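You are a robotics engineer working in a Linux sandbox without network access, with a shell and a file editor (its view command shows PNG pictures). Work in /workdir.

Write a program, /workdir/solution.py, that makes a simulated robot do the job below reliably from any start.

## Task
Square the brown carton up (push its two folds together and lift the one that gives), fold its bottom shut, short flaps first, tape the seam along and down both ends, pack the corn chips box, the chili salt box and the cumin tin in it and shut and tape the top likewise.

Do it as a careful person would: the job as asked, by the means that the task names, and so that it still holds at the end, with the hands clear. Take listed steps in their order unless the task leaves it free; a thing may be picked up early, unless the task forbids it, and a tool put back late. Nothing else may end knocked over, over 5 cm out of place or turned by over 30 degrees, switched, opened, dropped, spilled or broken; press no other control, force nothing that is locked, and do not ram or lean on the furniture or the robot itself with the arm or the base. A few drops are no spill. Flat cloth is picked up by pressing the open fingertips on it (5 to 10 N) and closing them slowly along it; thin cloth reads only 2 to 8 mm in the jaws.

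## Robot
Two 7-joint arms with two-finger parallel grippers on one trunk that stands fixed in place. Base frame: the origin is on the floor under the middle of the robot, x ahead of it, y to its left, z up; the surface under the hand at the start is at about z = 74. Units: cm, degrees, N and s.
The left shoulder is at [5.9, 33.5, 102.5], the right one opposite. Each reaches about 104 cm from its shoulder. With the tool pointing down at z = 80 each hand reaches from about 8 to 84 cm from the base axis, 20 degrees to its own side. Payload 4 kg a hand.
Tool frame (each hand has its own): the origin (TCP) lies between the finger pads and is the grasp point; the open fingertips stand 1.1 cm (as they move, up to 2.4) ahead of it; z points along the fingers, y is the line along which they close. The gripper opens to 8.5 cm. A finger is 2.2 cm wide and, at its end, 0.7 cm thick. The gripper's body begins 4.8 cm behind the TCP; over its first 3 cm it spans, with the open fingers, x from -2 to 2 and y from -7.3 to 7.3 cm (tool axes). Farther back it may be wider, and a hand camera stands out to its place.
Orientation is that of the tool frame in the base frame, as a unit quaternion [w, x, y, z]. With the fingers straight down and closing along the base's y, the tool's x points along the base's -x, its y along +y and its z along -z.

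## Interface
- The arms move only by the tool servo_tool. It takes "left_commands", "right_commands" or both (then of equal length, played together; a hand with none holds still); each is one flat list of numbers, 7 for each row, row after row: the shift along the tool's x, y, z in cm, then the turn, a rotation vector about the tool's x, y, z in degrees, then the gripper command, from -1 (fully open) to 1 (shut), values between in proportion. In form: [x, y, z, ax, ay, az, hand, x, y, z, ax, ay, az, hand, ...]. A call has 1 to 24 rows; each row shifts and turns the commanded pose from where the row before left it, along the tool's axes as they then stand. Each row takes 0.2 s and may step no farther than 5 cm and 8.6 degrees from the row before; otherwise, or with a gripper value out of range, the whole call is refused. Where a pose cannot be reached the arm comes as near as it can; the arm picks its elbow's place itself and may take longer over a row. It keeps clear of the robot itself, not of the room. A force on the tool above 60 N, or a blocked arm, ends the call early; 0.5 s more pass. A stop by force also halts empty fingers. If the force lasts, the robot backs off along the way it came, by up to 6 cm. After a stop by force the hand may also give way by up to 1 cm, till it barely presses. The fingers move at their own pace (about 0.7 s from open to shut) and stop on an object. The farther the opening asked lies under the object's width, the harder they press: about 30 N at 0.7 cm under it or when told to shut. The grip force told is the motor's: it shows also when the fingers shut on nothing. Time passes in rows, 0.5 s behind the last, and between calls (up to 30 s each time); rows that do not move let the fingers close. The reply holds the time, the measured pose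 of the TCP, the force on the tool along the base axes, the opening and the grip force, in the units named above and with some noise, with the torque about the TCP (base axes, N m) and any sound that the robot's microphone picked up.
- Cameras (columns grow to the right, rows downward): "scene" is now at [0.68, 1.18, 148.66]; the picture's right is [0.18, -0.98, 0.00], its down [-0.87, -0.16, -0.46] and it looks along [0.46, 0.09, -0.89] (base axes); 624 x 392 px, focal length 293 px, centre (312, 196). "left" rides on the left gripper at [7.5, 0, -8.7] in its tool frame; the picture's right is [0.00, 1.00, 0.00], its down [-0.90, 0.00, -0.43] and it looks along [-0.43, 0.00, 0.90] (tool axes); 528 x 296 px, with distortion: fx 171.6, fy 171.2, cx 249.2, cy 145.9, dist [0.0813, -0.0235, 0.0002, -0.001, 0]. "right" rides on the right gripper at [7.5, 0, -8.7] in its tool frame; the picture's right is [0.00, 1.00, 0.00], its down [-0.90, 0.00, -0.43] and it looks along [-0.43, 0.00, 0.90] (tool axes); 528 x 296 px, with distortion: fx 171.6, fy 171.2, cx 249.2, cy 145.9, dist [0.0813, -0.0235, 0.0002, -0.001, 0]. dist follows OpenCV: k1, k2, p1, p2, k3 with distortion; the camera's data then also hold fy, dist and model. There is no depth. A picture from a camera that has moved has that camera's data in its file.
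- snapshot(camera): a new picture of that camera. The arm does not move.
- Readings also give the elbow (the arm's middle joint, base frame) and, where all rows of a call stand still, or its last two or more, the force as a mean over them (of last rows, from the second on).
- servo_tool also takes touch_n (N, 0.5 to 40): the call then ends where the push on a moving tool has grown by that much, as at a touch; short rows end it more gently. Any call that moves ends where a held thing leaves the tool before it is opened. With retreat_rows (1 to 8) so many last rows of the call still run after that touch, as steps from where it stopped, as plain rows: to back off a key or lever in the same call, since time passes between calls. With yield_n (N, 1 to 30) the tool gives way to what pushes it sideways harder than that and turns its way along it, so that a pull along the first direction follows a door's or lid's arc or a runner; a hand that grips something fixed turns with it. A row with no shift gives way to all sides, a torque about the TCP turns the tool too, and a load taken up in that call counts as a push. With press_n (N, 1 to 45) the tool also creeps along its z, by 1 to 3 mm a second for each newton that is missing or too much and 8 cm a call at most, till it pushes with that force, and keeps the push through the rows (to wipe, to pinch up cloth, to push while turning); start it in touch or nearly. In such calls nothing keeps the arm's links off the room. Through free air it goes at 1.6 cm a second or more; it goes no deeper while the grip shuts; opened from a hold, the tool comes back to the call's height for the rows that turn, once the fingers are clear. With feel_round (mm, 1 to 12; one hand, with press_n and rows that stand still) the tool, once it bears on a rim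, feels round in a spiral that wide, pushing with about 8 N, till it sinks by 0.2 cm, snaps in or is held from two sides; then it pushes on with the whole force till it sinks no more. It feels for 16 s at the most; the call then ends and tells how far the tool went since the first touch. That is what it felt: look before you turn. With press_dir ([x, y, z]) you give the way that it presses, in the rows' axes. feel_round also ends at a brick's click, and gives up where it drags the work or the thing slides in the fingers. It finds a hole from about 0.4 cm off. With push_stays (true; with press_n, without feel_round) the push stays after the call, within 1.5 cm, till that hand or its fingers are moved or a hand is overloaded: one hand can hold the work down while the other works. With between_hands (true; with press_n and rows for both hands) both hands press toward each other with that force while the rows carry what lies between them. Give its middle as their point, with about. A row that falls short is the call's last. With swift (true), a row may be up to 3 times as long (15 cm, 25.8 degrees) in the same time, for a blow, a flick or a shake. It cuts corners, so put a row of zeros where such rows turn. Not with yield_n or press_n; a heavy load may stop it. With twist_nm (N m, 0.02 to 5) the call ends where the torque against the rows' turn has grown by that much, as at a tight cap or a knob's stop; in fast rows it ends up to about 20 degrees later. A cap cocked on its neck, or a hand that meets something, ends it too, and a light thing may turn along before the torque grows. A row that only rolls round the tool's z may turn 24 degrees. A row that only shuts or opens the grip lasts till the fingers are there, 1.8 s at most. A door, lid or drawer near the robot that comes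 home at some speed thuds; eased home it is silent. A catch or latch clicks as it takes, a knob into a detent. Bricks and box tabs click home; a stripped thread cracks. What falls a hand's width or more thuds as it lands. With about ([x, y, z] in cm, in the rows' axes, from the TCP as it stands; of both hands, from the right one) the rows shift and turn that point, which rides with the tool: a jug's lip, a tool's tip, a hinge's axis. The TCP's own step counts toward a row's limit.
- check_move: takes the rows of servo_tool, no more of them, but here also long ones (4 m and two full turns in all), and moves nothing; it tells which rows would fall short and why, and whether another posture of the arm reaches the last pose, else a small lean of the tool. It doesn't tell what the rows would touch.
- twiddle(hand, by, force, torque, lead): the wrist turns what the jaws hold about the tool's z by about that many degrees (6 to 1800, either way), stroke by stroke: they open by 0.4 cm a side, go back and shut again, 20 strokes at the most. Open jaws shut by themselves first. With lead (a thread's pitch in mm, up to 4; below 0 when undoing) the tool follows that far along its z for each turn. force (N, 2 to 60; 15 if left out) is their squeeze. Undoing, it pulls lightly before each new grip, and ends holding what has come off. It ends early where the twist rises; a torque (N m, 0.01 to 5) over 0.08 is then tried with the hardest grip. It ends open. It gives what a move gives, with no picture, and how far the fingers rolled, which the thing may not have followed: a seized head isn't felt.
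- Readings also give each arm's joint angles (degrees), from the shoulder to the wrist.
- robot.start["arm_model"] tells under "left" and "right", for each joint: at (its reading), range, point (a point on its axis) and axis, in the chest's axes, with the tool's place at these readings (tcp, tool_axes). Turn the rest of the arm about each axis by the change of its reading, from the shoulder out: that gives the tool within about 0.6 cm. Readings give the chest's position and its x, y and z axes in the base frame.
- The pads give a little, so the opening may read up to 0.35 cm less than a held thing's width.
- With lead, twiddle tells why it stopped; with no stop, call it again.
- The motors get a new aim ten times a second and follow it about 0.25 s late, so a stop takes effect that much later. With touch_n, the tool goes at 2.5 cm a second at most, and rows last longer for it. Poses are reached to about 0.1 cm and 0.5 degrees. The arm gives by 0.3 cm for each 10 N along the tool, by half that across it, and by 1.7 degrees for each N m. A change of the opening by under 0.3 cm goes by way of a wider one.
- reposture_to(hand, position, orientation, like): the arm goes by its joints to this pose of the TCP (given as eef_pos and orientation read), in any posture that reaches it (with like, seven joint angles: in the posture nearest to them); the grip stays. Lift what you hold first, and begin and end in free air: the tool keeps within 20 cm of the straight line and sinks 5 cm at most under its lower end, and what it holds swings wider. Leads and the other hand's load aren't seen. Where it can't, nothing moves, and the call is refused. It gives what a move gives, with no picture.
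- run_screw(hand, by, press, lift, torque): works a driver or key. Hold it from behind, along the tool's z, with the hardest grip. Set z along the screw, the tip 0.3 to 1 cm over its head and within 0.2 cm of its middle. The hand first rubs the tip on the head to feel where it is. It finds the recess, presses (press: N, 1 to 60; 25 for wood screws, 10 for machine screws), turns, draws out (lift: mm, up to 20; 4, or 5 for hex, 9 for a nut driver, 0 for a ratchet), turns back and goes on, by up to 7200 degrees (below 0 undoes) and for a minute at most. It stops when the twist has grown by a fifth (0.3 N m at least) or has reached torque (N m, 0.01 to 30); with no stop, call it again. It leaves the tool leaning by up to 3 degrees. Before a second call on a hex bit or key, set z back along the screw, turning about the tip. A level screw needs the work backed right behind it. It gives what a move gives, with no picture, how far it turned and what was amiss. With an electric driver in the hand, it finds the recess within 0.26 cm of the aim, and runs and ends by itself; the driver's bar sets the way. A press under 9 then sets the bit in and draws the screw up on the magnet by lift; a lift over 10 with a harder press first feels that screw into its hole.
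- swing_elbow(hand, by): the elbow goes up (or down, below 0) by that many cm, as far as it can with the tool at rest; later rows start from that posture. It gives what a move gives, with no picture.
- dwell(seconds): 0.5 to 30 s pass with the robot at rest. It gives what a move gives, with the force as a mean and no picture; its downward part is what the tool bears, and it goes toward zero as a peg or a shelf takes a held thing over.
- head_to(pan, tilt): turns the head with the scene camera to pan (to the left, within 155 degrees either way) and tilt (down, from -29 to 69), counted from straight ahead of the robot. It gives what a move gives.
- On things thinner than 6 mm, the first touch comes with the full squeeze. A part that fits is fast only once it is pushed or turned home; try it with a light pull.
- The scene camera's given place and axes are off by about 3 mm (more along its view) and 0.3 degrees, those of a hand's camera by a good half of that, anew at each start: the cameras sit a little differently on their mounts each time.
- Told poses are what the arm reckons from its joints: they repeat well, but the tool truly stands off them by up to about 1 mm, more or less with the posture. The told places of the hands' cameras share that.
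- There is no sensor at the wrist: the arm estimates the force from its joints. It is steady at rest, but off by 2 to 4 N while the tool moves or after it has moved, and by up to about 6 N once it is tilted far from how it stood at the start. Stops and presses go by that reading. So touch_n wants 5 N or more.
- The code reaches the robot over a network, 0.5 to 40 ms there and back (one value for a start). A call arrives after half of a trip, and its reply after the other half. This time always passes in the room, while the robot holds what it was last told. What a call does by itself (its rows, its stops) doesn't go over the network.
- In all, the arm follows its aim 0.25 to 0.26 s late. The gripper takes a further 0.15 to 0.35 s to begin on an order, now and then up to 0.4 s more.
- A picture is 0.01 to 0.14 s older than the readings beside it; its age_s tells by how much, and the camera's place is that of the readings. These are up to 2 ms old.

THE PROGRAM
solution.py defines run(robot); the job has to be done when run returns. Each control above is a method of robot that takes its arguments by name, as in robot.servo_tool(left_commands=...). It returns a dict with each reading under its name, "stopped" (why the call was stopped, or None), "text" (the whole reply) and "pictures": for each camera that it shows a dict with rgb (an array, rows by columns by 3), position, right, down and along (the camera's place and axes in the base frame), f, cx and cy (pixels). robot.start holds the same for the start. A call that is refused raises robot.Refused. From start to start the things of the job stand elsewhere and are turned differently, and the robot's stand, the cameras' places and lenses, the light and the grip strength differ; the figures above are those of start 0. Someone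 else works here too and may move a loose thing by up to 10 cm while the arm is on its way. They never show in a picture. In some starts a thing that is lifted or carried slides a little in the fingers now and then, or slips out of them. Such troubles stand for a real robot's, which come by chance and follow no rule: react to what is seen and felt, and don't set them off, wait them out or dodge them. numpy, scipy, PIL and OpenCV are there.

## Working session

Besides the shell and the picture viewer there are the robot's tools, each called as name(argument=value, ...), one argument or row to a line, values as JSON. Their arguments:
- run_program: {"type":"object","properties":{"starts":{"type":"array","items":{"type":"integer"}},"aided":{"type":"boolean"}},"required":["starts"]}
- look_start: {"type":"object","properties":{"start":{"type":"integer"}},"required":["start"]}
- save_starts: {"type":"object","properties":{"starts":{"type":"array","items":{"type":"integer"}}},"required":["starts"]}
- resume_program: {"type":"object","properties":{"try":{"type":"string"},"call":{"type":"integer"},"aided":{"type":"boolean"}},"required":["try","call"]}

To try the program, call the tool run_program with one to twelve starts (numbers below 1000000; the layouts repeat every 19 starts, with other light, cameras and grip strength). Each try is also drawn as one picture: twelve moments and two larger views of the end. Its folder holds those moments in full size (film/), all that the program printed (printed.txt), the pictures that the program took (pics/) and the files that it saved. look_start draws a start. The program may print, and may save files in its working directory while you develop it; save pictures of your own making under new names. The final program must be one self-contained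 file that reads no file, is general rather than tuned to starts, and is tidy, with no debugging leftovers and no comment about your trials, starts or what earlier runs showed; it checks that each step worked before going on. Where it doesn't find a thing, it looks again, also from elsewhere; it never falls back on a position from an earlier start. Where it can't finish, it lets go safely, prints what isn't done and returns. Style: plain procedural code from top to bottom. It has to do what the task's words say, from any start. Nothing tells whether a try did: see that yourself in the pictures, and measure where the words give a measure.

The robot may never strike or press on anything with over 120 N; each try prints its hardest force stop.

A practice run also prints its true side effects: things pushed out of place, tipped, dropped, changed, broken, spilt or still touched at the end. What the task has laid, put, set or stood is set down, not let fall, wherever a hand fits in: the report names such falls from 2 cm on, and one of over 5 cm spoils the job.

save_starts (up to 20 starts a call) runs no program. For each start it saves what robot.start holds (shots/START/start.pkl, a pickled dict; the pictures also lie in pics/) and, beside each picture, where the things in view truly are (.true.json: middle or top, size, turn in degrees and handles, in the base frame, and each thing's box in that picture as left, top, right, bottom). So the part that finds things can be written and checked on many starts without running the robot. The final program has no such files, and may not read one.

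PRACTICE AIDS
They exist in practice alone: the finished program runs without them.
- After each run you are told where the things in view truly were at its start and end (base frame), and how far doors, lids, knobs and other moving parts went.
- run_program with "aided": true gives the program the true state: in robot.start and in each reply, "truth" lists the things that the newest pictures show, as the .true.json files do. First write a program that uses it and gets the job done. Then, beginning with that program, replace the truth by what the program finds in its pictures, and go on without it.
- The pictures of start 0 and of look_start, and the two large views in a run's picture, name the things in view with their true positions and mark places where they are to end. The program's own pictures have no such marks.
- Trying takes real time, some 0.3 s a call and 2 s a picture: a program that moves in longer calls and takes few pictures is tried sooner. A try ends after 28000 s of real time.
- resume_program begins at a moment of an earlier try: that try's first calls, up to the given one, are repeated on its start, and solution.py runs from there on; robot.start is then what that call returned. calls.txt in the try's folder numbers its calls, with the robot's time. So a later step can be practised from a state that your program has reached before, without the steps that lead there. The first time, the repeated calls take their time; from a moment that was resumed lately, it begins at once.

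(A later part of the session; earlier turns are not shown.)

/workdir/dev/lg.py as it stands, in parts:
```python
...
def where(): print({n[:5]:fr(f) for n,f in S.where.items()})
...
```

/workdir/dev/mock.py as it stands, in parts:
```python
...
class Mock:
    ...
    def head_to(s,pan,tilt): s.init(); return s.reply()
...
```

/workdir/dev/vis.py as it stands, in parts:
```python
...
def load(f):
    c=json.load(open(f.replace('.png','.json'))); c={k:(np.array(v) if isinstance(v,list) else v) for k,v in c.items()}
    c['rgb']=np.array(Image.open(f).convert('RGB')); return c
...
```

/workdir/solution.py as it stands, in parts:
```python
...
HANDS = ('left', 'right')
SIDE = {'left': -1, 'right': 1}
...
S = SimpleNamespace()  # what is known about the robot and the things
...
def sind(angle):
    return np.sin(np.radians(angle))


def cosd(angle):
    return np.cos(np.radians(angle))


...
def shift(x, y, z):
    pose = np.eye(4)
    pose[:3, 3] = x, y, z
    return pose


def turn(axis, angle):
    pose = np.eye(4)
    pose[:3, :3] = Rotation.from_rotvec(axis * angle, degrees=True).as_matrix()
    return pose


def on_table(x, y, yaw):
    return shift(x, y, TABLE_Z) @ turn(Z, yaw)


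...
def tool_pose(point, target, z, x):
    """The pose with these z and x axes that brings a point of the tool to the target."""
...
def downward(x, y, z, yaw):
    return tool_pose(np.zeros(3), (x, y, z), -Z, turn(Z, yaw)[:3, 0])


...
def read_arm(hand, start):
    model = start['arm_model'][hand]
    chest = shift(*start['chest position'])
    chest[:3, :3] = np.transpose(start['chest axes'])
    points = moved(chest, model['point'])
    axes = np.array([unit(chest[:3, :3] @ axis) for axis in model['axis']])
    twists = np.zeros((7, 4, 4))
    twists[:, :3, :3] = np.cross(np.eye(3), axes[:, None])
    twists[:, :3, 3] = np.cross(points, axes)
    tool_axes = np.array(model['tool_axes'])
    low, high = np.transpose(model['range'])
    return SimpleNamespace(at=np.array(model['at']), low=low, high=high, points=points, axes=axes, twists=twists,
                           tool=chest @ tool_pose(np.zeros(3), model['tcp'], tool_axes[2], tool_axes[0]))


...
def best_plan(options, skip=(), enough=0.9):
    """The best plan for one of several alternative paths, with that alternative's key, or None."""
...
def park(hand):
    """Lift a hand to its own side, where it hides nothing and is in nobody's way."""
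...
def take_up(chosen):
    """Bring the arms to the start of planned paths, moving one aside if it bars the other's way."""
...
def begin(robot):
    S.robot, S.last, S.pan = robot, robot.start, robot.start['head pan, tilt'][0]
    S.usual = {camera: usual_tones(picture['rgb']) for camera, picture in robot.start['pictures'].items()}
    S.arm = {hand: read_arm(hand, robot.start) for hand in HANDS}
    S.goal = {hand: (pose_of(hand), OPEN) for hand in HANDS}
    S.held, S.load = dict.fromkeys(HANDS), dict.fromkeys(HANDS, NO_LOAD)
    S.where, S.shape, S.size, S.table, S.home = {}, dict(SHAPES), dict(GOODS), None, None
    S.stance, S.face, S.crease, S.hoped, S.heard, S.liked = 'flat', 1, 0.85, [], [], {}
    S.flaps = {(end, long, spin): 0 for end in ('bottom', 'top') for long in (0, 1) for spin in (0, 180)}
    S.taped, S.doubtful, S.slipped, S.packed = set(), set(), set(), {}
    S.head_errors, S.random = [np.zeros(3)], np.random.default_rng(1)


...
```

View /workdir/view/f.png

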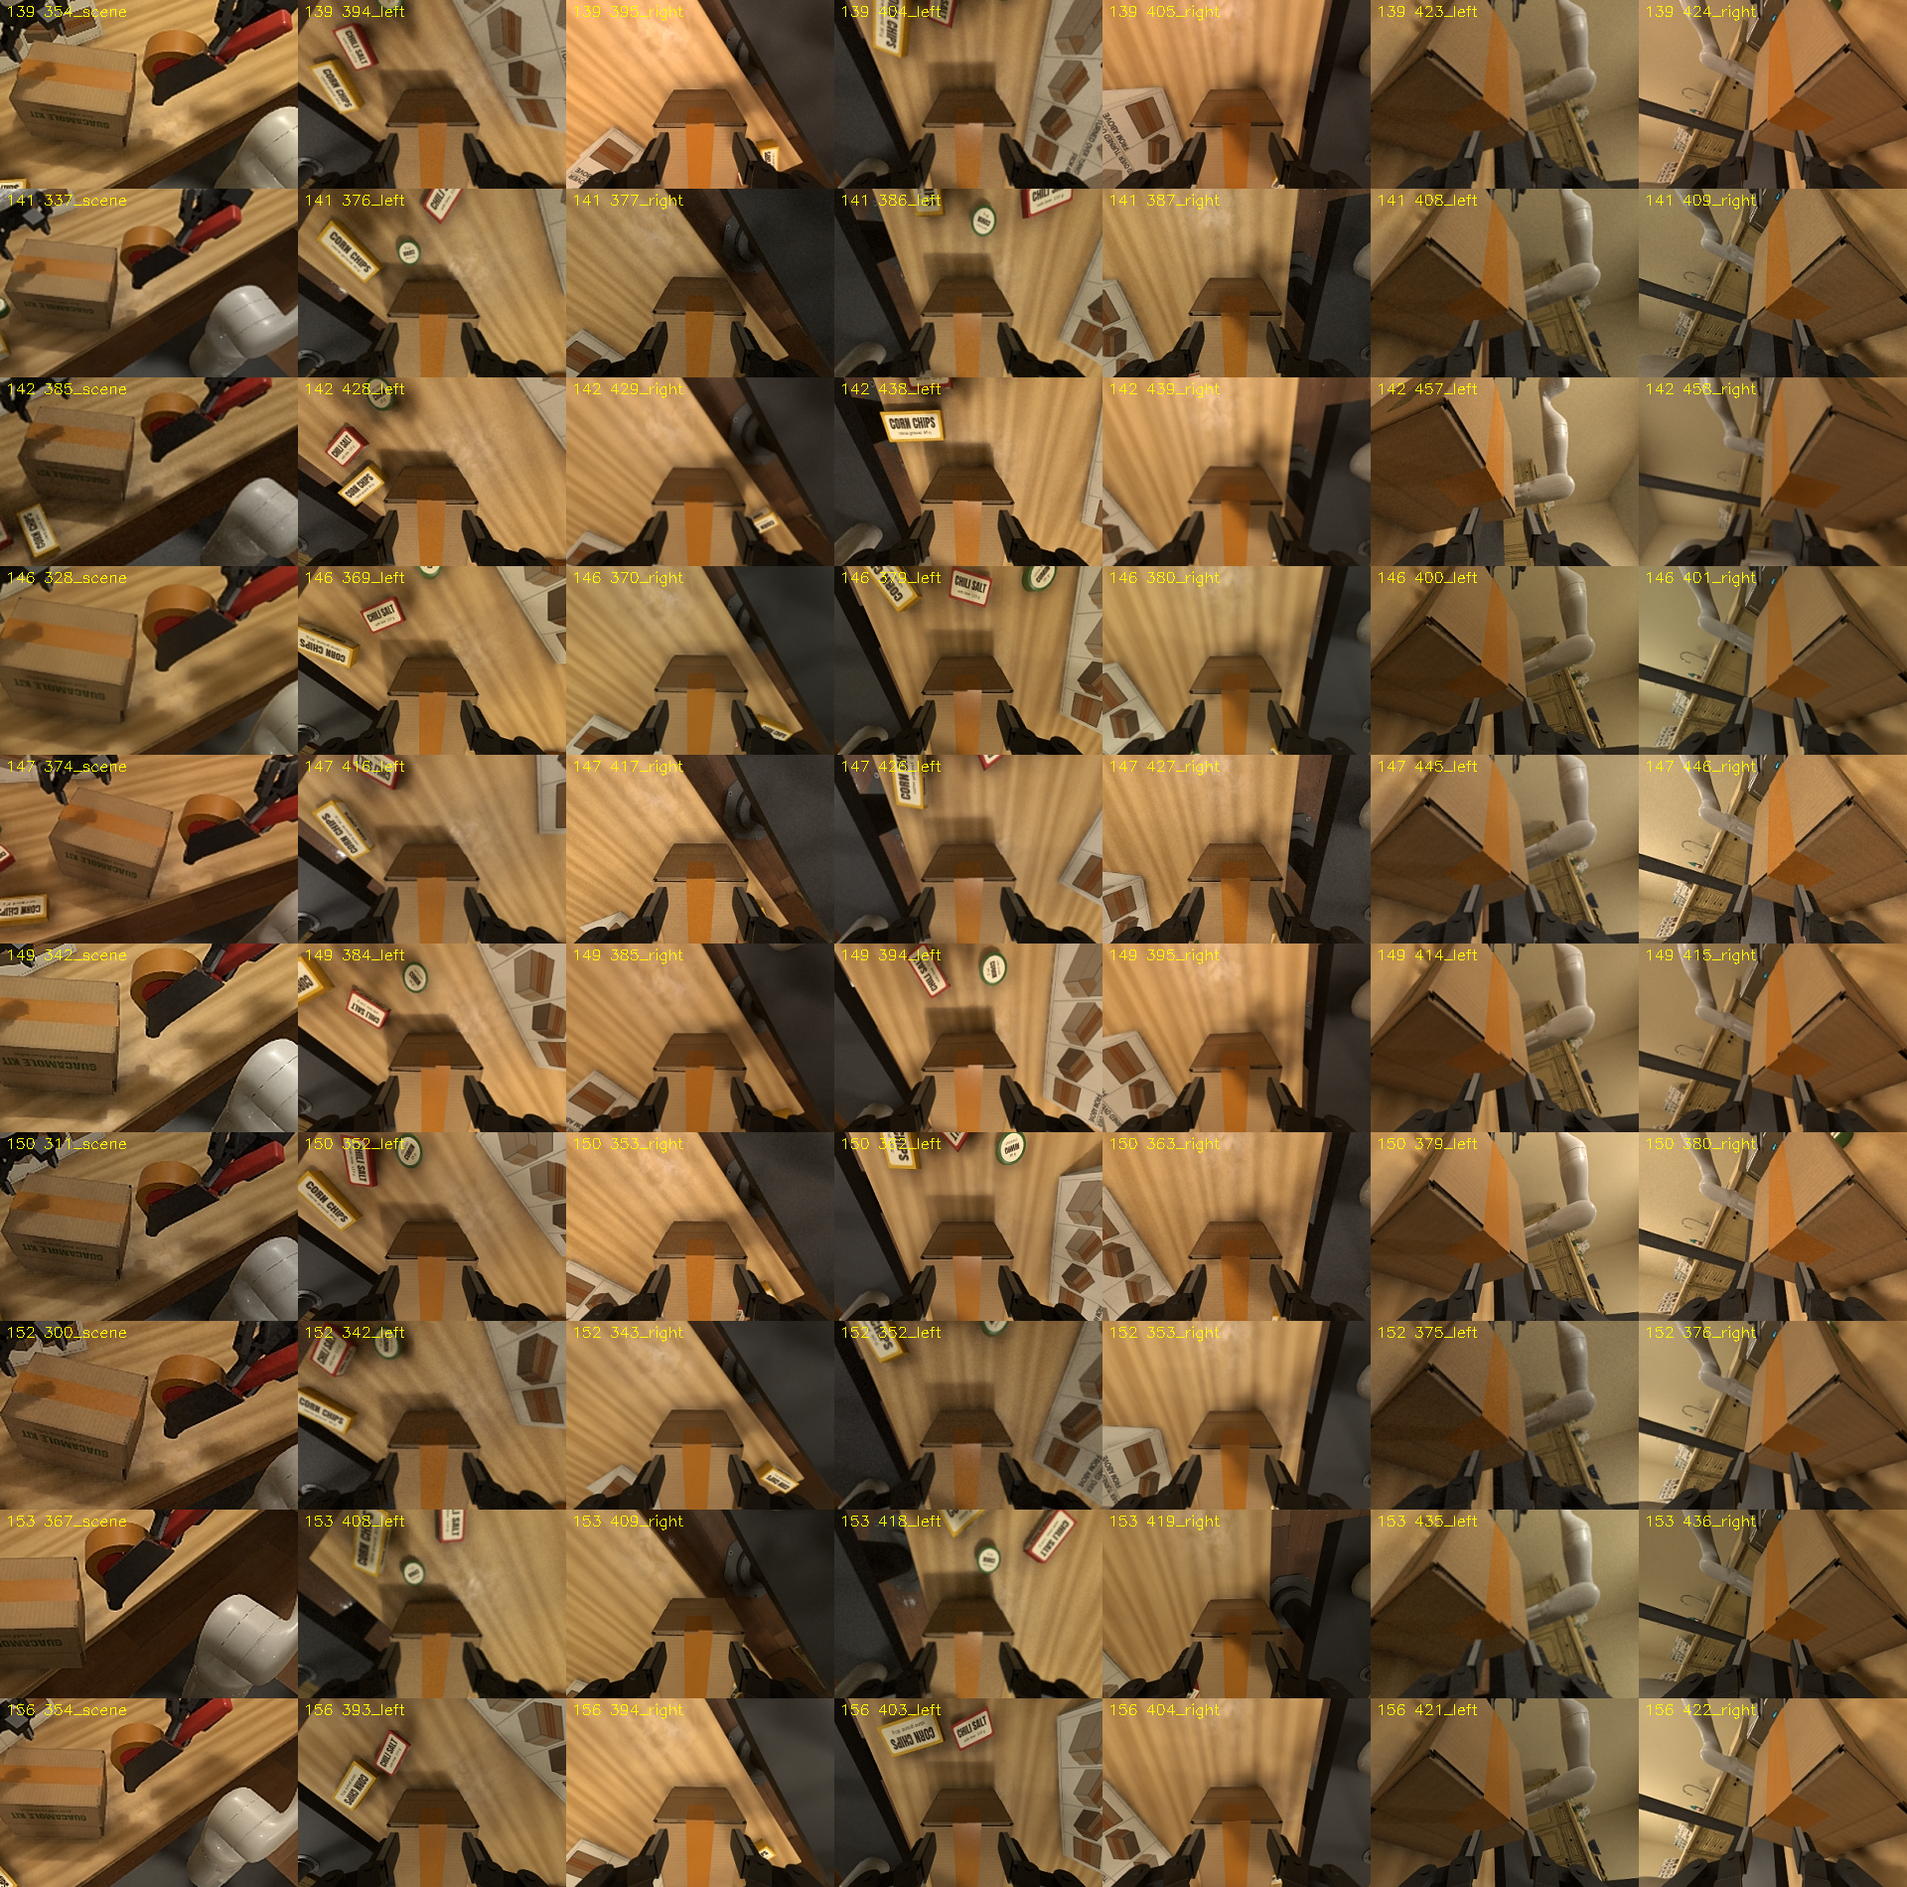

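```bash
cd /workdir && cat dev/hook.py; ls shots | tr '\n' ' '; grep -n "def look" -A28 solution.py | head -90; grep -n "def settle" -A16 solution.py; diff <(cat src/p1_core.py src/p2_moves.py src/p3*.py src/p4_places.py src/p5_steps.py) sol_091.py.txt && echo src_same
```

```text
import pickle as _pk, time as _time, traceback as _tb
np.set_printoptions(precision=1, suppress=True, linewidth=200)
NAMES={'tape gun':'red tape gun','leaflet':'carton leaflet',**{n:n for n in GOODS}}
TRUE={}; VIEWS=[]; CALLS=[]; STATES={}; WATCH={}; VERBOSE=[0]
def true_pose(name):
    t=TRUE
    if name=='carton':
        f=t.get('brown carton')
        if not f: return None
        k=t.get('brown carton back wall'); l=t.get('brown carton left wall'); r=t.get('brown carton right wall'); c=np.array(f['centre'])
        if S.stance not in('flat','lying'):
            if k: c=(c+k['centre'])/2
            elif l and r: c=(np.array(l['centre'])+r['centre'])/2
            else: return None
        return on_table(c[0],c[1],f['yaw'])
    t=t.get(NAMES[name]); return t and on_table(*t['centre'][:2],t['yaw'])
def state(): return _pk.loads(_pk.dumps({k:({a:b for a,b in v.items() if a not in('pictures','truth','arm_model')} if k=='last' else v) for k,v in vars(S).items() if k!='robot'}))
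def dump(): _pk.dump(dict(views=VIEWS,calls=CALLS,states=STATES),open('log.pkl','wb'))
class Counted:
    def __init__(s,r,n): s.r=r; s.n=n; s.Refused=r.Refused; s.start=r.start; s.moving=True
    def __getattr__(s,k):
        def f(**a):
            try: out=getattr(s.r,k)(**a)
            finally: s.n+=1
            if k not in('snapshot','head_to'): TRUE.clear()
            for t in out.get('truth',[]):
                TRUE[t['name']]=t; n=[a for a,b in NAMES.items() if b==t['name']]
                if n and n[0] in S.where:
                    c=np.array(t['centre'])
                    if n[0] in WATCH and np.linalg.norm(c-WATCH[n[0]])>.6: print(f'   ! {n[0]} moved',c-WATCH[n[0]],f'#{s.n}'); WATCH[n[0]]=c
                    WATCH.setdefault(n[0],c)
            for n in list(WATCH):
                if n not in S.where: del WATCH[n]
            st=out.get('stopped')
            if st and ('left the tool' not in st or any(v and h in st for h,v in S.held.items())): print(f'   STOP #{s.n}',k,st[:110])
            if 'thud' in out.get('text',''): print(f'   THUD #{s.n}')
            return out
        return f
def wrapping(name):
    def deco(w):
        f=globals()[name]; globals()[name]=lambda *a,**k: w(f,*a,**k)
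    return deco
@wrapping('take_view')
def _(f,c):
    v=f(c); v.id=len(VIEWS); VIEWS.append(dict(cam=c,pan=v.pan,error=v.error,n=S.robot.n,q={h:joints(h) for h in HANDS},goal=dict(S.goal),load=dict(S.load))); return v
@wrapping('sighting')
def _(f,name,views,guesses):
    st=state(); r=f(name,views,guesses); t=true_pose(name) if not r or name!='carton' or r.form==S.stance else None
    CALLS.append(dict(name=name,ids=[v.id for v in views],guesses=guesses,state=st,n=S.robot.n,true=t,r=r)); e=''
    bad=not r or r.quality<.25
    if r and t is not None:
        c=7.5*(r.form=='flat'); d=moved(np.linalg.inv(t)@r.pose,(c,0,0))-(c,0,0); a=0 if r.form==GOODS['cumin tin'] else wrap(yaw_of(r.pose)-yaw_of(t),180)
        e=f'err {d[:2]} {a:.0f}'; bad|=bool(np.linalg.norm(d[:2])>.7 or abs(a)>3)
    if bad or VERBOSE[0]: print(f'   see {name} c{len(CALLS)-1} #{S.robot.n}',f'{r.form if name=="carton" or r.form!=GOODS.get(name) else ""} q{r.quality:.2f} s{r.seen:.0f}' if r else 'NONE',e)
    return r
@wrapping('flap_angle')
def _(f,views,flap):
    a=f(views,flap); print(f'[{a}]',end=' '); return a
@wrapping('look_at_grip')
def _(f):
    g=S.grip
    try: f()
    finally:
        d,r=difference(np.linalg.inv(g),np.linalg.inv(S.grip))
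        if VERBOSE[0] or np.linalg.norm(d)>1.5: print(f'   grip #{S.robot.n}',d,r)
@wrapping('roll_to')
def _(f,*p,**k):
    f(*p,**k)
    if VERBOSE[0]>1: print('   r',np.array(p[-1]),roller(),force('right')@lid()[:3,:3],len(S.heard))
@wrapping('stick_tape')
def _(f):
    g=S.grip; r=f(); print(f'[stuck {r:.1f} nudge {(S.grip-g)[2,3]:.1f}]',end=' '); return r
@wrapping('attempt')
def _(f,what,step,*a):
    def logged():
        try: step()
        except Exception:
            STATES[-S.robot.n]=state(); print(f'   FAIL #{S.robot.n}',' < '.join(x.name for x in _tb.extract_tb(__import__('sys').exc_info()[2])[:0:-1] if x.name not in('<lambda>','_'))); raise
    STATES[S.robot.n]=dict(state(),what=what); print(f"{''.join(w[0] for w in what.split())}#{S.robot.n}",end=' ',flush=True)
    try: return f(what,logged,*a)
    finally: dump()
RESUME=None
@wrapping('begin')
def _(f,robot):
    if RESUME is None: f(Counted(robot,0))
    else:
        import base64; n,st=_pk.loads(base64.b64decode(RESUME)); goal=st['goal']; S.liked={}; S.crease=0.85; S.face=1; S.doubtful=set(st.get('handled',())); vars(S).update(st); S.robot=Counted(robot,n)
        if 'left_eef_pos' in robot.start: S.last=robot.start
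        S.goal={h:(pose_of(h),goal[h][1]) for h in HANDS}
@wrapping('job')
def _(f):
    steps=f(); names=[w for w,_ in steps]; what=getattr(S,'what',names[0])
    return steps[names.index(what) if what in names else len(names):UNTIL[0]]
UNTIL=[None]
0 1 10 11 112 12 13 14 15 16 17 18 2 3 4 5 6 7 8 9 1168:def look(frame):
1169-    """Views of a place, from the head and from the hands that are near it."""
1170-    pan = np.degrees(np.arctan2(frame[1, 3], frame[0, 3]))
1171-    if abs(pan - S.pan) > 25:
1172-        turn_head(pan)
1173-    return [take_view('scene')] + [take_view(hand) for hand in HANDS if apart(aim(hand), frame)[0] < 42]
1174-
1175-
1176-def shows_paint(name, model, views, pose):
1177-    """Whether the pictures show a thing's colour where it should be."""
1178-    own = model.samples[(model.samples[:, 6] == PAINT[name]) & (model.samples[:, 7] > 0)]
1179-    score, seen = match(model_of(model.boxes, own), views, pose[None], 0.3)
1180-    return score[0] > -0.15 * seen[0]
1181-
1182-
1183-def sighting(name, views, guesses):
1184-    """The best match for a thing near any of the guesses (form, pose, cm, degrees); None if it is a poor one."""
1185-    views = unblocked(views, name)
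1186-    matches = [(search(model_for(name, form), views, pose, reach, 0 if form == GOODS['cumin tin'] else swing), form)
1187-               for form, pose, reach, swing in guesses]
1188-    found, form = max(matches, key=lambda pair: pair[0].certainty)
1189-    found.form, model = form, model_for(name, form)
1190-    if name in PAINT and not shows_paint(name, model, views, found.pose):
1191-        return None
1192-    close = refine(model, [view for view in views if view.close], found.pose, 0.4, (0, 1))
1193-    if close.seen > 60 and close.quality > 0.24:
1194-        found.pose, found.quality = close.pose, close.quality
1195-        for view in views:
1196-            far = None if view.close else refine(model, [view], close.pose, 0.8, (0, 1))
--
1265:def lookouts():
1266-    """Views from ever more places: with the hands aside, with the head turned, with a hand over the table."""
1267-    for hand in HANDS:
1268-        park(hand)
1269-    views = [take_view(hand) for hand in HANDS]
1270-    for pans in ((-35, 0), (30, -65)):
1271-        for pan in pans:
1272-            turn_head(pan)
1273-            views.append(take_view('scene'))
1274-        yield views
1275-    for hand, x, y in (('left', 45, 10), ('left', 42, -16), ('right', 52, -50), ('right', 58, -22)):
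1276-        chosen = best_plan({yaw: {hand: [(downward(x, y, 108, yaw), S.goal[hand][1])]} for yaw in (180, 90, 270, 0)})
1277-        if chosen:
1278-            take_up(chosen)
1279-            yield look(on_table(x, y, 0))
1280-    for hand in HANDS:
1281-        park(hand)
1282-
1283-
1284-def survey():
1285-    """Find every thing anew that is neither held nor packed; a hidden one counts as where it was last seen."""
1286-    missing = [name for name in ('leaflet', 'tape gun', 'carton', *GOODS) if name not in {*S.packed, *S.held.values()}]
1287-    for views in lookouts():
1288-        for name in sorted(missing, key=lambda name: name not in S.where):
1289-            within = in_carton(name) if name in GOODS and name in S.doubtful and S.stance == 'top' else []
1290-            at_its_place = name in S.where and find(name, views, nearby(name) + within)
1291-            if at_its_place or find(name, views, anywhere(name) + within):
1292-                missing.remove(name)
1293-        if S.table is None:
--
1304:def look_at_grip():
1305-    """Measure how the tape gun sits in the right hand."""
1306-    S.load['right'] = NO_LOAD
1307-    view = take_view('right')
1308-    gun = pose_of('right') @ np.linalg.inv(ROLLER @ S.grip)
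1309-    found = max((refine(gun_model(), [view], gun, step, (0, 2, 4, 5), (-4.85, -1.8, 3.2)) for step in (0.8, 1.6, 3.2)),
1310-                key=lambda found: found.certainty)
1311-    if found.quality > 0.4:
1312-        S.grip = np.linalg.inv(found.pose @ ROLLER) @ pose_of('right')
1313-    S.load['right'] = gun_balls(S.grip)
1314-    if found.quality <= 0.4:
1315-        raise Failed('the tape gun does not sit well in the hand')
1316-
1317-
1318-# ---------------------------------------------------------------- choosing where to work
1319-
1320-def patch(low, high, height=3):
1321-    """Points all over a rectangle, a little above the table."""
1322-    xs, ys = (np.linspace(a, b, 2 + int((b - a) / 2.5)) for a, b in zip(low[:2], high))
1323-    return np.array([(x, y, height) for x in xs for y in ys])
1324-
1325-
1326-def spare(frame, points, skip='carton'):
1327-    """How far points of a frame stay from the other things."""
1328-    return box_gap(moved(frame, points), 0, [skip])
1329-
1330-
1331-def free_way(start, end, points, name='carton', room=1.0):
1332-    """Whether points of a thing stay so far from the other things on its way, or as far as they are at first."""
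1144:def settle(name, form, frame):
1145-    """Note how a thing stands, and where."""
1146-    S.where[name] = frame
1147-    if name == 'carton':
1148-        S.stance, S.shape[name] = form, CARTON[form]
1149-    elif name == 'tape gun':
1150-        S.face, S.shape[name] = form, np.multiply(SHAPES[name], (1, form, 1))
1151-    elif name in GOODS:
1152-        S.size[name], S.shape[name] = form, [((-form[0] / 2, -form[1] / 2, 0), (form[0] / 2, form[1] / 2, form[2]))]
1153-
1154-
1155-def take_view(camera):
1156-    """A new view; the head camera's place is corrected by what the hands' cameras have shown."""
1157-    picture = S.robot.snapshot(camera=camera)['pictures'][camera]
1158-    error = np.median(S.head_errors, axis=0) * (camera == 'scene')
1159-    view = view_of(camera, {**picture, 'position': picture['position'] + moved(turn(Z, S.pan), error)})
1160-    view.pan, view.error = S.pan, error
src_same
```

save_starts(
  starts=[139,150],
)

```text
shots/139: start.pkl, pics/000_scene.true.json, pics/000_right.true.json, pics/000_left.true.json
shots/150: start.pkl, pics/000_scene.true.json, pics/000_right.true.json, pics/000_left.true.json
```

```bash
cd /workdir && cat > dev/inspect_ends.sh <<'X'
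#!/bin/bash
# usage: inspect_ends.sh START ; builds a look-only program for the end of a try
cd /workdir; { cat sol_091.py.txt
python3 -c "
import pickle,base64
st=pickle.load(open('shots/$1/start.pkl','rb'))
st={k:v for k,v in st.items() if k in ('arm_model','chest position','chest axes')}
print('FIRST_START=',repr(base64.b64encode(pickle.dumps(st))))"
cat <<'E'
def run(robot):
    import pickle, base64
    r = robot.head_to(pan=-30, tilt=62)
    pic = robot.snapshot(camera='scene')
    start = {**r, **pickle.loads(base64.b64decode(FIRST_START)), 'pictures': {}, 'head pan, tilt': [-30, 62]}
    begin(SimpleNamespace(start=start)); S.robot = robot
    t = {x['name']: x for x in pic['truth']}
    a, b = (np.array(t[f'brown carton {n} top flap']['centre']) for n in ('front', 'back'))
    c = (a + b) / 2
    frame = on_table(c[0], c[1], np.degrees(np.arctan2(*(a - b)[1::-1])) - 90)
    if frame[1, 0] > 0: frame = frame @ turn(Z, 180)
    S.where['carton'] = frame; S.shape['carton'] = [((-11.4, -7.9, 0), (11.4, 7.9, 11))]
    for n, k in (('leaflet', 'carton leaflet'), ('tape gun', 'red tape gun')):
        if k in t: S.where[n] = on_table(*t[k]['centre'][:2], t[k]['yaw'])
    for hand in HANDS:
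        s = SIDE[hand]
        for sides in ((0, 10, -10), (-40, -30, 40, 30)):
            options = {}
            for side in sides:
                for dip, x, z in ((20, 22, 11), (35, 22, 12), (50, 24, 13)):
                    base = frame @ shift(s * 11.2, 0, 0) @ turn(Z, side)
                    options[side, dip] = {hand: [(base @ tool_pose(np.zeros(3), (s * (x - 11.2), 0, z), (-s * cosd(dip), 0, -sind(dip)), Z), 8.5)]}
            chosen = best_plan(options, (), 0.3)
            print(hand, chosen and chosen.key)
            if chosen:
                take_up(chosen); robot.snapshot(camera=hand)
        park(hand)
    g = S.where['tape gun']
    chosen = best_plan({y: {'right': [(downward(g[0, 3], g[1, 3], 92, y), 8.5)]} for y in (0, 90, 180, 270)}, (), 0.3)
    if chosen:
        take_up(chosen); robot.snapshot(camera='right')
E
} > solution.py; python3 -m py_compile solution.py
X
bash dev/inspect_ends.sh 139
```

```text
(no output)
```

resume_program(
  try="091_start139",
  call=806,
  aided=true,
)

```text
start 139: the program ran to its end; ended at 1586 s after 35 calls; force stops 0; side effects: none; picture: runs/093_start139/film.png
truly, at the start (base frame, cm): brown carton middle [40.3, -16.0, 74.2], turned -72.0 degrees; corn chips box middle [29.6, 9.3, 76.0], turned -116.0 degrees; brown carton inside top [36.1, -17.4, 81.8], turned -72.0 degrees; chili salt box middle [40.4, 11.7, 75.8], turned -113.0 degrees; cumin tin middle [52.6, 12.9, 75.9], turned -19.0 degrees; brown carton back wall middle [45.1, -30.2, 75.1], turned to 178.0 degrees (shut 90.0, open 0.0); brown carton back top flap middle [53.5, -27.4, 75.1], turned to 0.0 degrees (shut 90.0, open 0.0); brown carton back bottom flap middle [36.6, -33.0, 75.1], turned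 to 0.0 degrees (shut 90.0, open 0.0); brown carton front top flap middle [48.7, -13.2, 74.2], turned to 0.0 degrees (shut 90.0, open 0.0); brown carton left top flap middle [47.3, -10.0, 74.8], turned to 0.0 degrees (shut 90.0, open 0.0); brown carton left wall middle [39.2, -12.7, 74.8], turned to 2.0 degrees (shut 90.0, open 0.0); brown carton front bottom flap middle [31.9, -18.8, 74.2], turned to 0.0 degrees (shut 90.0, open 0.0); carton leaflet middle [70.8, -11.0, 87.3], turned -92.0 degrees; brown carton left bottom flap middle [31.2, -15.4, 74.8], turned to 0.0 degrees (shut 90.0, open 0.0); red tape gun middle [54.0, -49.4, 76.9], turned 12.0 degrees
truly, at the end (base frame, cm): brown carton middle [46.0, -20.1, 79.2], turned -129.0 degrees; red tape gun middle [54.3, -49.6, 76.9], turned 13.0 degrees; brown carton front top flap middle [43.0, -17.7, 84.3], turned to 90.4 degrees (shut 90.0, open 0.0); brown carton right top flap middle [35.5, -20.9, 83.8], turned to 92.0 degrees (shut 90.0, open 0.0); brown carton right wall middle [33.0, -23.9, 79.2], turned to 90.8 degrees (shut 90.0, open 0.0); brown carton front bottom flap middle [43.0, -17.7, 74.2], turned to 90.0 degrees (shut 90.0, open 0.0); brown carton back top flap middle [37.1, -12.6, 84.3], turned to 90.4 degrees (shut 90.0, open 0.0); brown carton left top flap middle [44.6, -9.4, 83.7], turned to 92.5 degrees (shut 90.0, open 0.0); carton leaflet middle [70.8, -11.0, 87.3], turned -92.0 degrees
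truly, parts that move: brown carton back wall turns from 90 (shut) to 0 (open) degrees: 178 at the start, 47.1 to 178 on the way, 89.2 at the end; brown carton back top flap turns from 90 (shut) to 0 (open) degrees: 0 at the start, -97.5 to 90.5 on the way, 90.4 at the end; brown carton back bottom flap turns from 90 (shut) to 0 (open) degrees: 0 at the start, 0 to 90.4 on the way, 90 at the end; brown carton front top flap turns from 90 (shut) to 0 (open) degrees: 0 at the start, -98.1 to 90.4 on the way, 90.4 at the end; brown carton left top flap turns from 90 (shut) to 0 (open) degrees: 0 at the start, 0 to 151.4 on the way, 92.5 at the end; brown carton left wall turns from 90 (shut) to 0 (open) degrees: 2 at the start, 2 to 132.9 on the way, 90.8 at the end; brown carton front bottom flap turns from 90 (shut) to 0 (open) degrees: 0 at the start, 0 to 90.5 on the way, 90 at the end; brown carton left bottom flap turns from 90 (shut) to 0 (open) degrees: 0 at the start, 0 to 151.4 on the way, 89.7 at the end
left None
left (40, 20)
right (10, 20)
right (40, 20)
```

```bash
cd /workdir && cp sol_091.py.txt solution.py && ls runs | tail -2
```

```text
091_start156
093_start139
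```

```bash
cd /workdir && cmp solution.py sol_091.py.txt && echo restored; ls runs/093_start139/pics | grep png | tail -8; python3 - <<'E'
import cv2,numpy as np,glob,os
num=lambda f:int(os.path.basename(f).split('_')[0])
fs=[f for f in sorted(glob.glob('runs/093_start139/pics/*.png'),key=num) if 'scene' not in f][-4:]
t=[]
for f in fs:
    i=cv2.resize(cv2.imread(f),(950,533),interpolation=cv2.INTER_CUBIC); cv2.putText(i,os.path.basename(f),(5,22),0,.7,(0,255,255),2); t.append(i)
cv2.imwrite('view/g.png',np.vstack([np.hstack(t[:2]),np.hstack(t[2:])]))
E
```

```text
restored
867_scene.png
874_left.png
887_right.png
889_right.png
900_right.png
```

View /workdir/view/g.png

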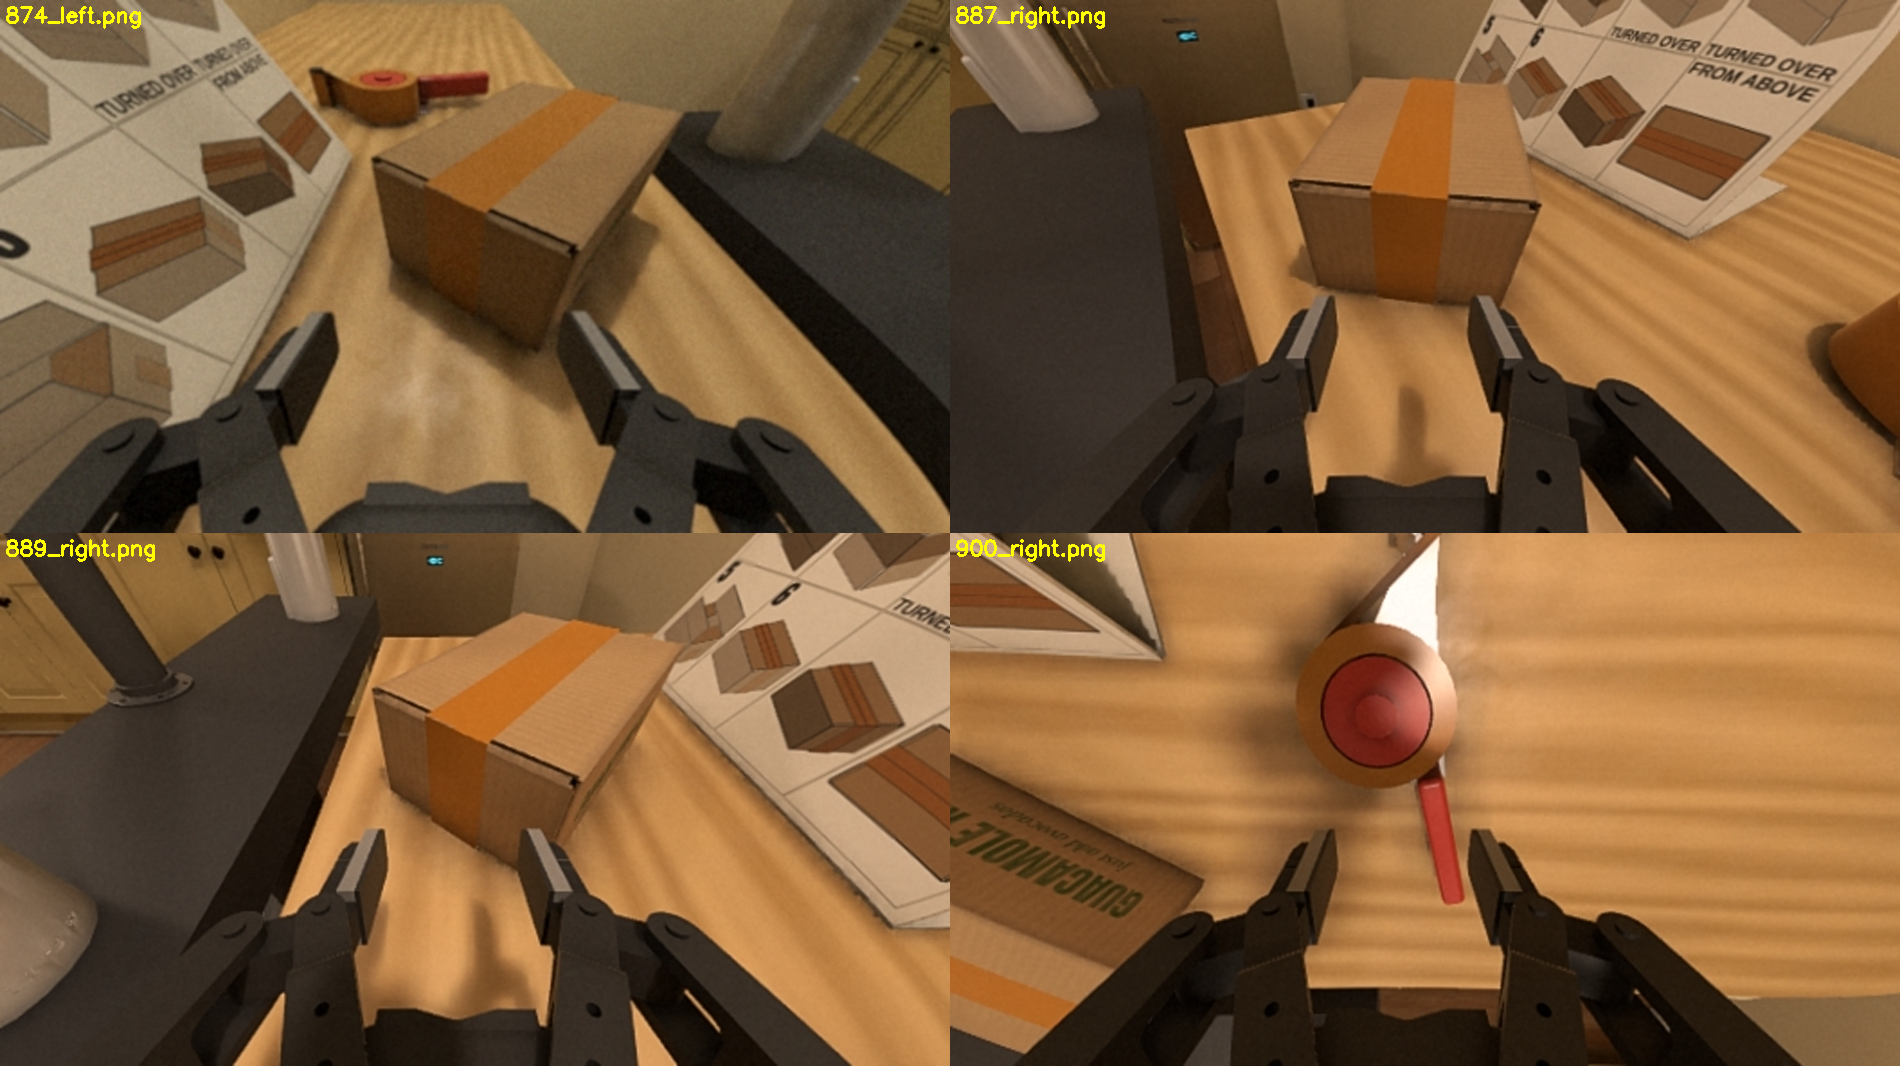

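```bash
cd /workdir && bash dev/inspect_ends.sh 150
```

```text
(no output)
```

resume_program(
  try="091_start150",
  call=768,
  aided=true,
)

```text
start 150: the program ran to its end; ended at 1527 s after 40 calls; force stops 0; side effects: none; picture: runs/094_start150/film.png
truly, at the start (base frame, cm): brown carton middle [35.5, -10.8, 74.2], turned -85.0 degrees; corn chips box middle [32.0, 12.5, 76.0], turned -97.0 degrees; brown carton inside top [31.1, -11.2, 81.8], turned -85.0 degrees; chili salt box middle [44.0, 12.9, 75.8], turned -136.0 degrees; cumin tin middle [53.3, 7.6, 75.9], turned 12.0 degrees; brown carton back top flap middle [45.6, -25.0, 75.1], turned to 0.0 degrees (shut 90.0, open 0.0); brown carton left top flap middle [43.7, -6.6, 74.8], turned to 0.0 degrees (shut 90.0, open 0.0); brown carton back wall middle [36.7, -25.7, 75.1], turned to 178.0 degrees (shut 90.0, open 0.0); brown carton front top flap middle [44.4, -10.1, 74.2], turned to 0.0 degrees (shut 90.0, open 0.0); brown carton left wall middle [35.3, -7.3, 74.8], turned to 2.0 degrees (shut 90.0, open 0.0); carton leaflet middle [77.5, -18.3, 87.3], turned -83.0 degrees; brown carton back bottom flap middle [27.9, -26.5, 75.1], turned to 0.0 degrees (shut 90.0, open 0.0); brown carton front bottom flap middle [26.7, -11.5, 74.2], turned to 0.0 degrees (shut 90.0, open 0.0); brown carton left bottom flap middle [26.8, -8.0, 74.8], turned to 0.0 degrees (shut 90.0, open 0.0); red tape gun middle [56.9, -50.1, 76.9], turned -4.0 degrees
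truly, at the end (base frame, cm): brown carton middle [45.8, -20.2, 79.2], turned -131.0 degrees; red tape gun middle [57.1, -50.3, 76.9], turned -5.0 degrees; brown carton front top flap middle [42.9, -17.7, 84.3], turned to 90.3 degrees (shut 90.0, open 0.0); brown carton right top flap middle [35.1, -20.8, 83.8], turned to 92.2 degrees (shut 90.0, open 0.0); brown carton right wall middle [32.6, -23.7, 79.2], turned to 89.2 degrees (shut 90.0, open 0.0); carton leaflet middle [77.5, -18.3, 87.3], turned -83.0 degrees; brown carton front bottom flap middle [42.9, -17.7, 74.2], turned to 90.0 degrees (shut 90.0, open 0.0); brown carton left top flap middle [44.8, -9.7, 83.8], turned to 91.7 degrees (shut 90.0, open 0.0); brown carton back top flap middle [37.0, -12.8, 84.3], turned to 90.4 degrees (shut 90.0, open 0.0)
truly, parts that move: brown carton back top flap turns from 90 (shut) to 0 (open) degrees: 0 at the start, -98.6 to 90.5 on the way, 90.4 at the end; brown carton left top flap turns from 90 (shut) to 0 (open) degrees: 0 at the start, 0 to 151.4 on the way, 91.7 at the end; brown carton back wall turns from 90 (shut) to 0 (open) degrees: 178 at the start, 46.8 to 178 on the way, 90.8 at the end; brown carton front top flap turns from 90 (shut) to 0 (open) degrees: 0 at the start, -97.4 to 90.4 on the way, 90.3 at the end; brown carton left wall turns from 90 (shut) to 0 (open) degrees: 2 at the start, 2 to 133.2 on the way, 89.2 at the end; brown carton back bottom flap turns from 90 (shut) to 0 (open) degrees: 0 at the start, 0 to 90.5 on the way, 90 at the end; brown carton front bottom flap turns from 90 (shut) to 0 (open) degrees: 0 at the start, 0 to 90.6 on the way, 90 at the end; brown carton left bottom flap turns from 90 (shut) to 0 (open) degrees: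 0 at the start, 0 to 156.1 on the way, 91.7 at the end
left (10, 50)
left (40, 20)
right (10, 20)
right (40, 20)
```

```bash
cd /workdir && cp sol_091.py.txt solution.py && cmp solution.py runs/091_start150/solution.py && echo restored && python3 - <<'E'
import cv2,numpy as np,glob,os
num=lambda f:int(os.path.basename(f).split('_')[0])
d=sorted(glob.glob('runs/09*_start150'))[-1]; print(d)
fs=[f for f in sorted(glob.glob(d+'/pics/*.png'),key=num) if 'scene' not in f][-5:]
fs+=['runs/091_start153/pics/'+n+'.png' for n in ('538_left','547_left','561_left','587_left')]
t=[]
for f in fs:
    i=cv2.resize(cv2.imread(f),(640,360),interpolation=cv2.INTER_CUBIC); cv2.putText(i,f.split('/')[1][-3:]+' '+os.path.basename(f),(5,22),0,.7,(0,255,255),2); t.append(i)
while len(t)<9: t.append(np.zeros_like(t[0]))
cv2.imwrite('view/h.png',np.vstack([np.hstack(t[k:k+3]) for k in (0,3,6)]))
E
```

```text
restored
runs/094_start150
```

View /workdir/view/h.png

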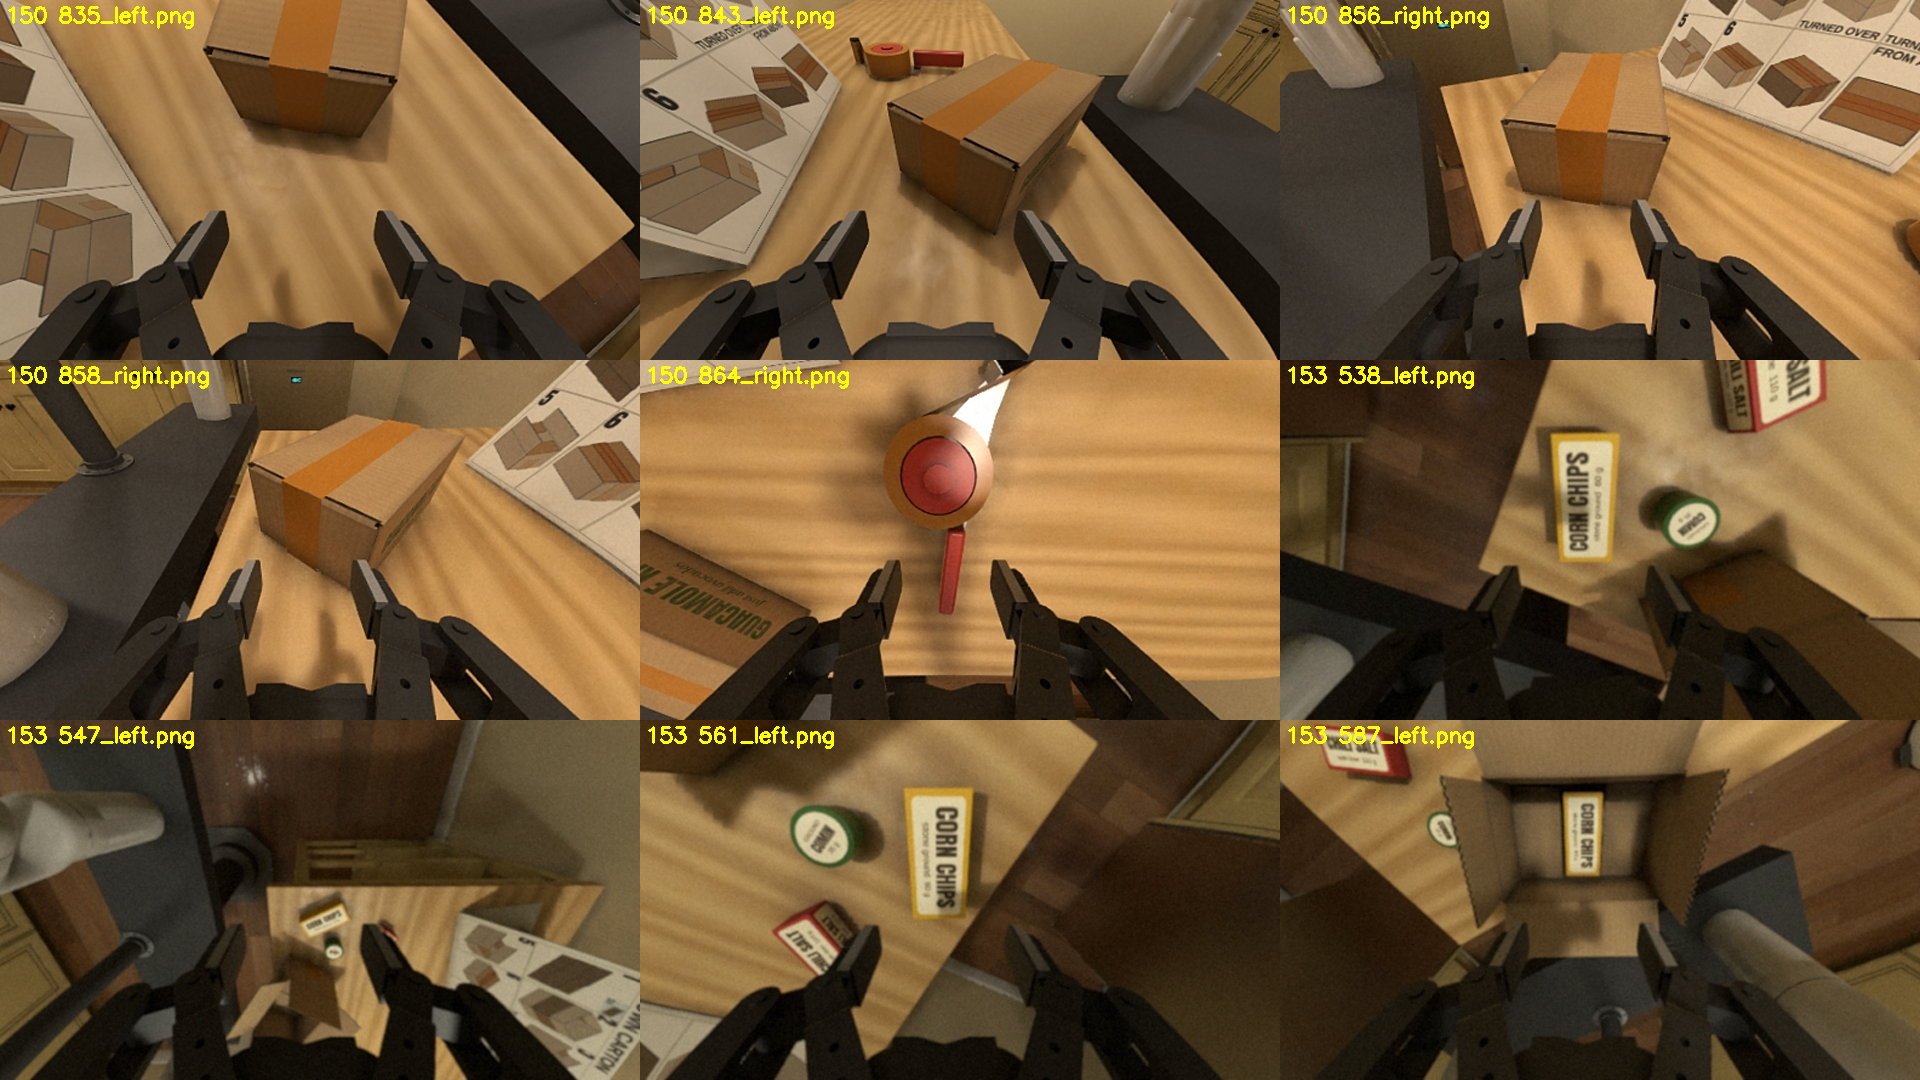

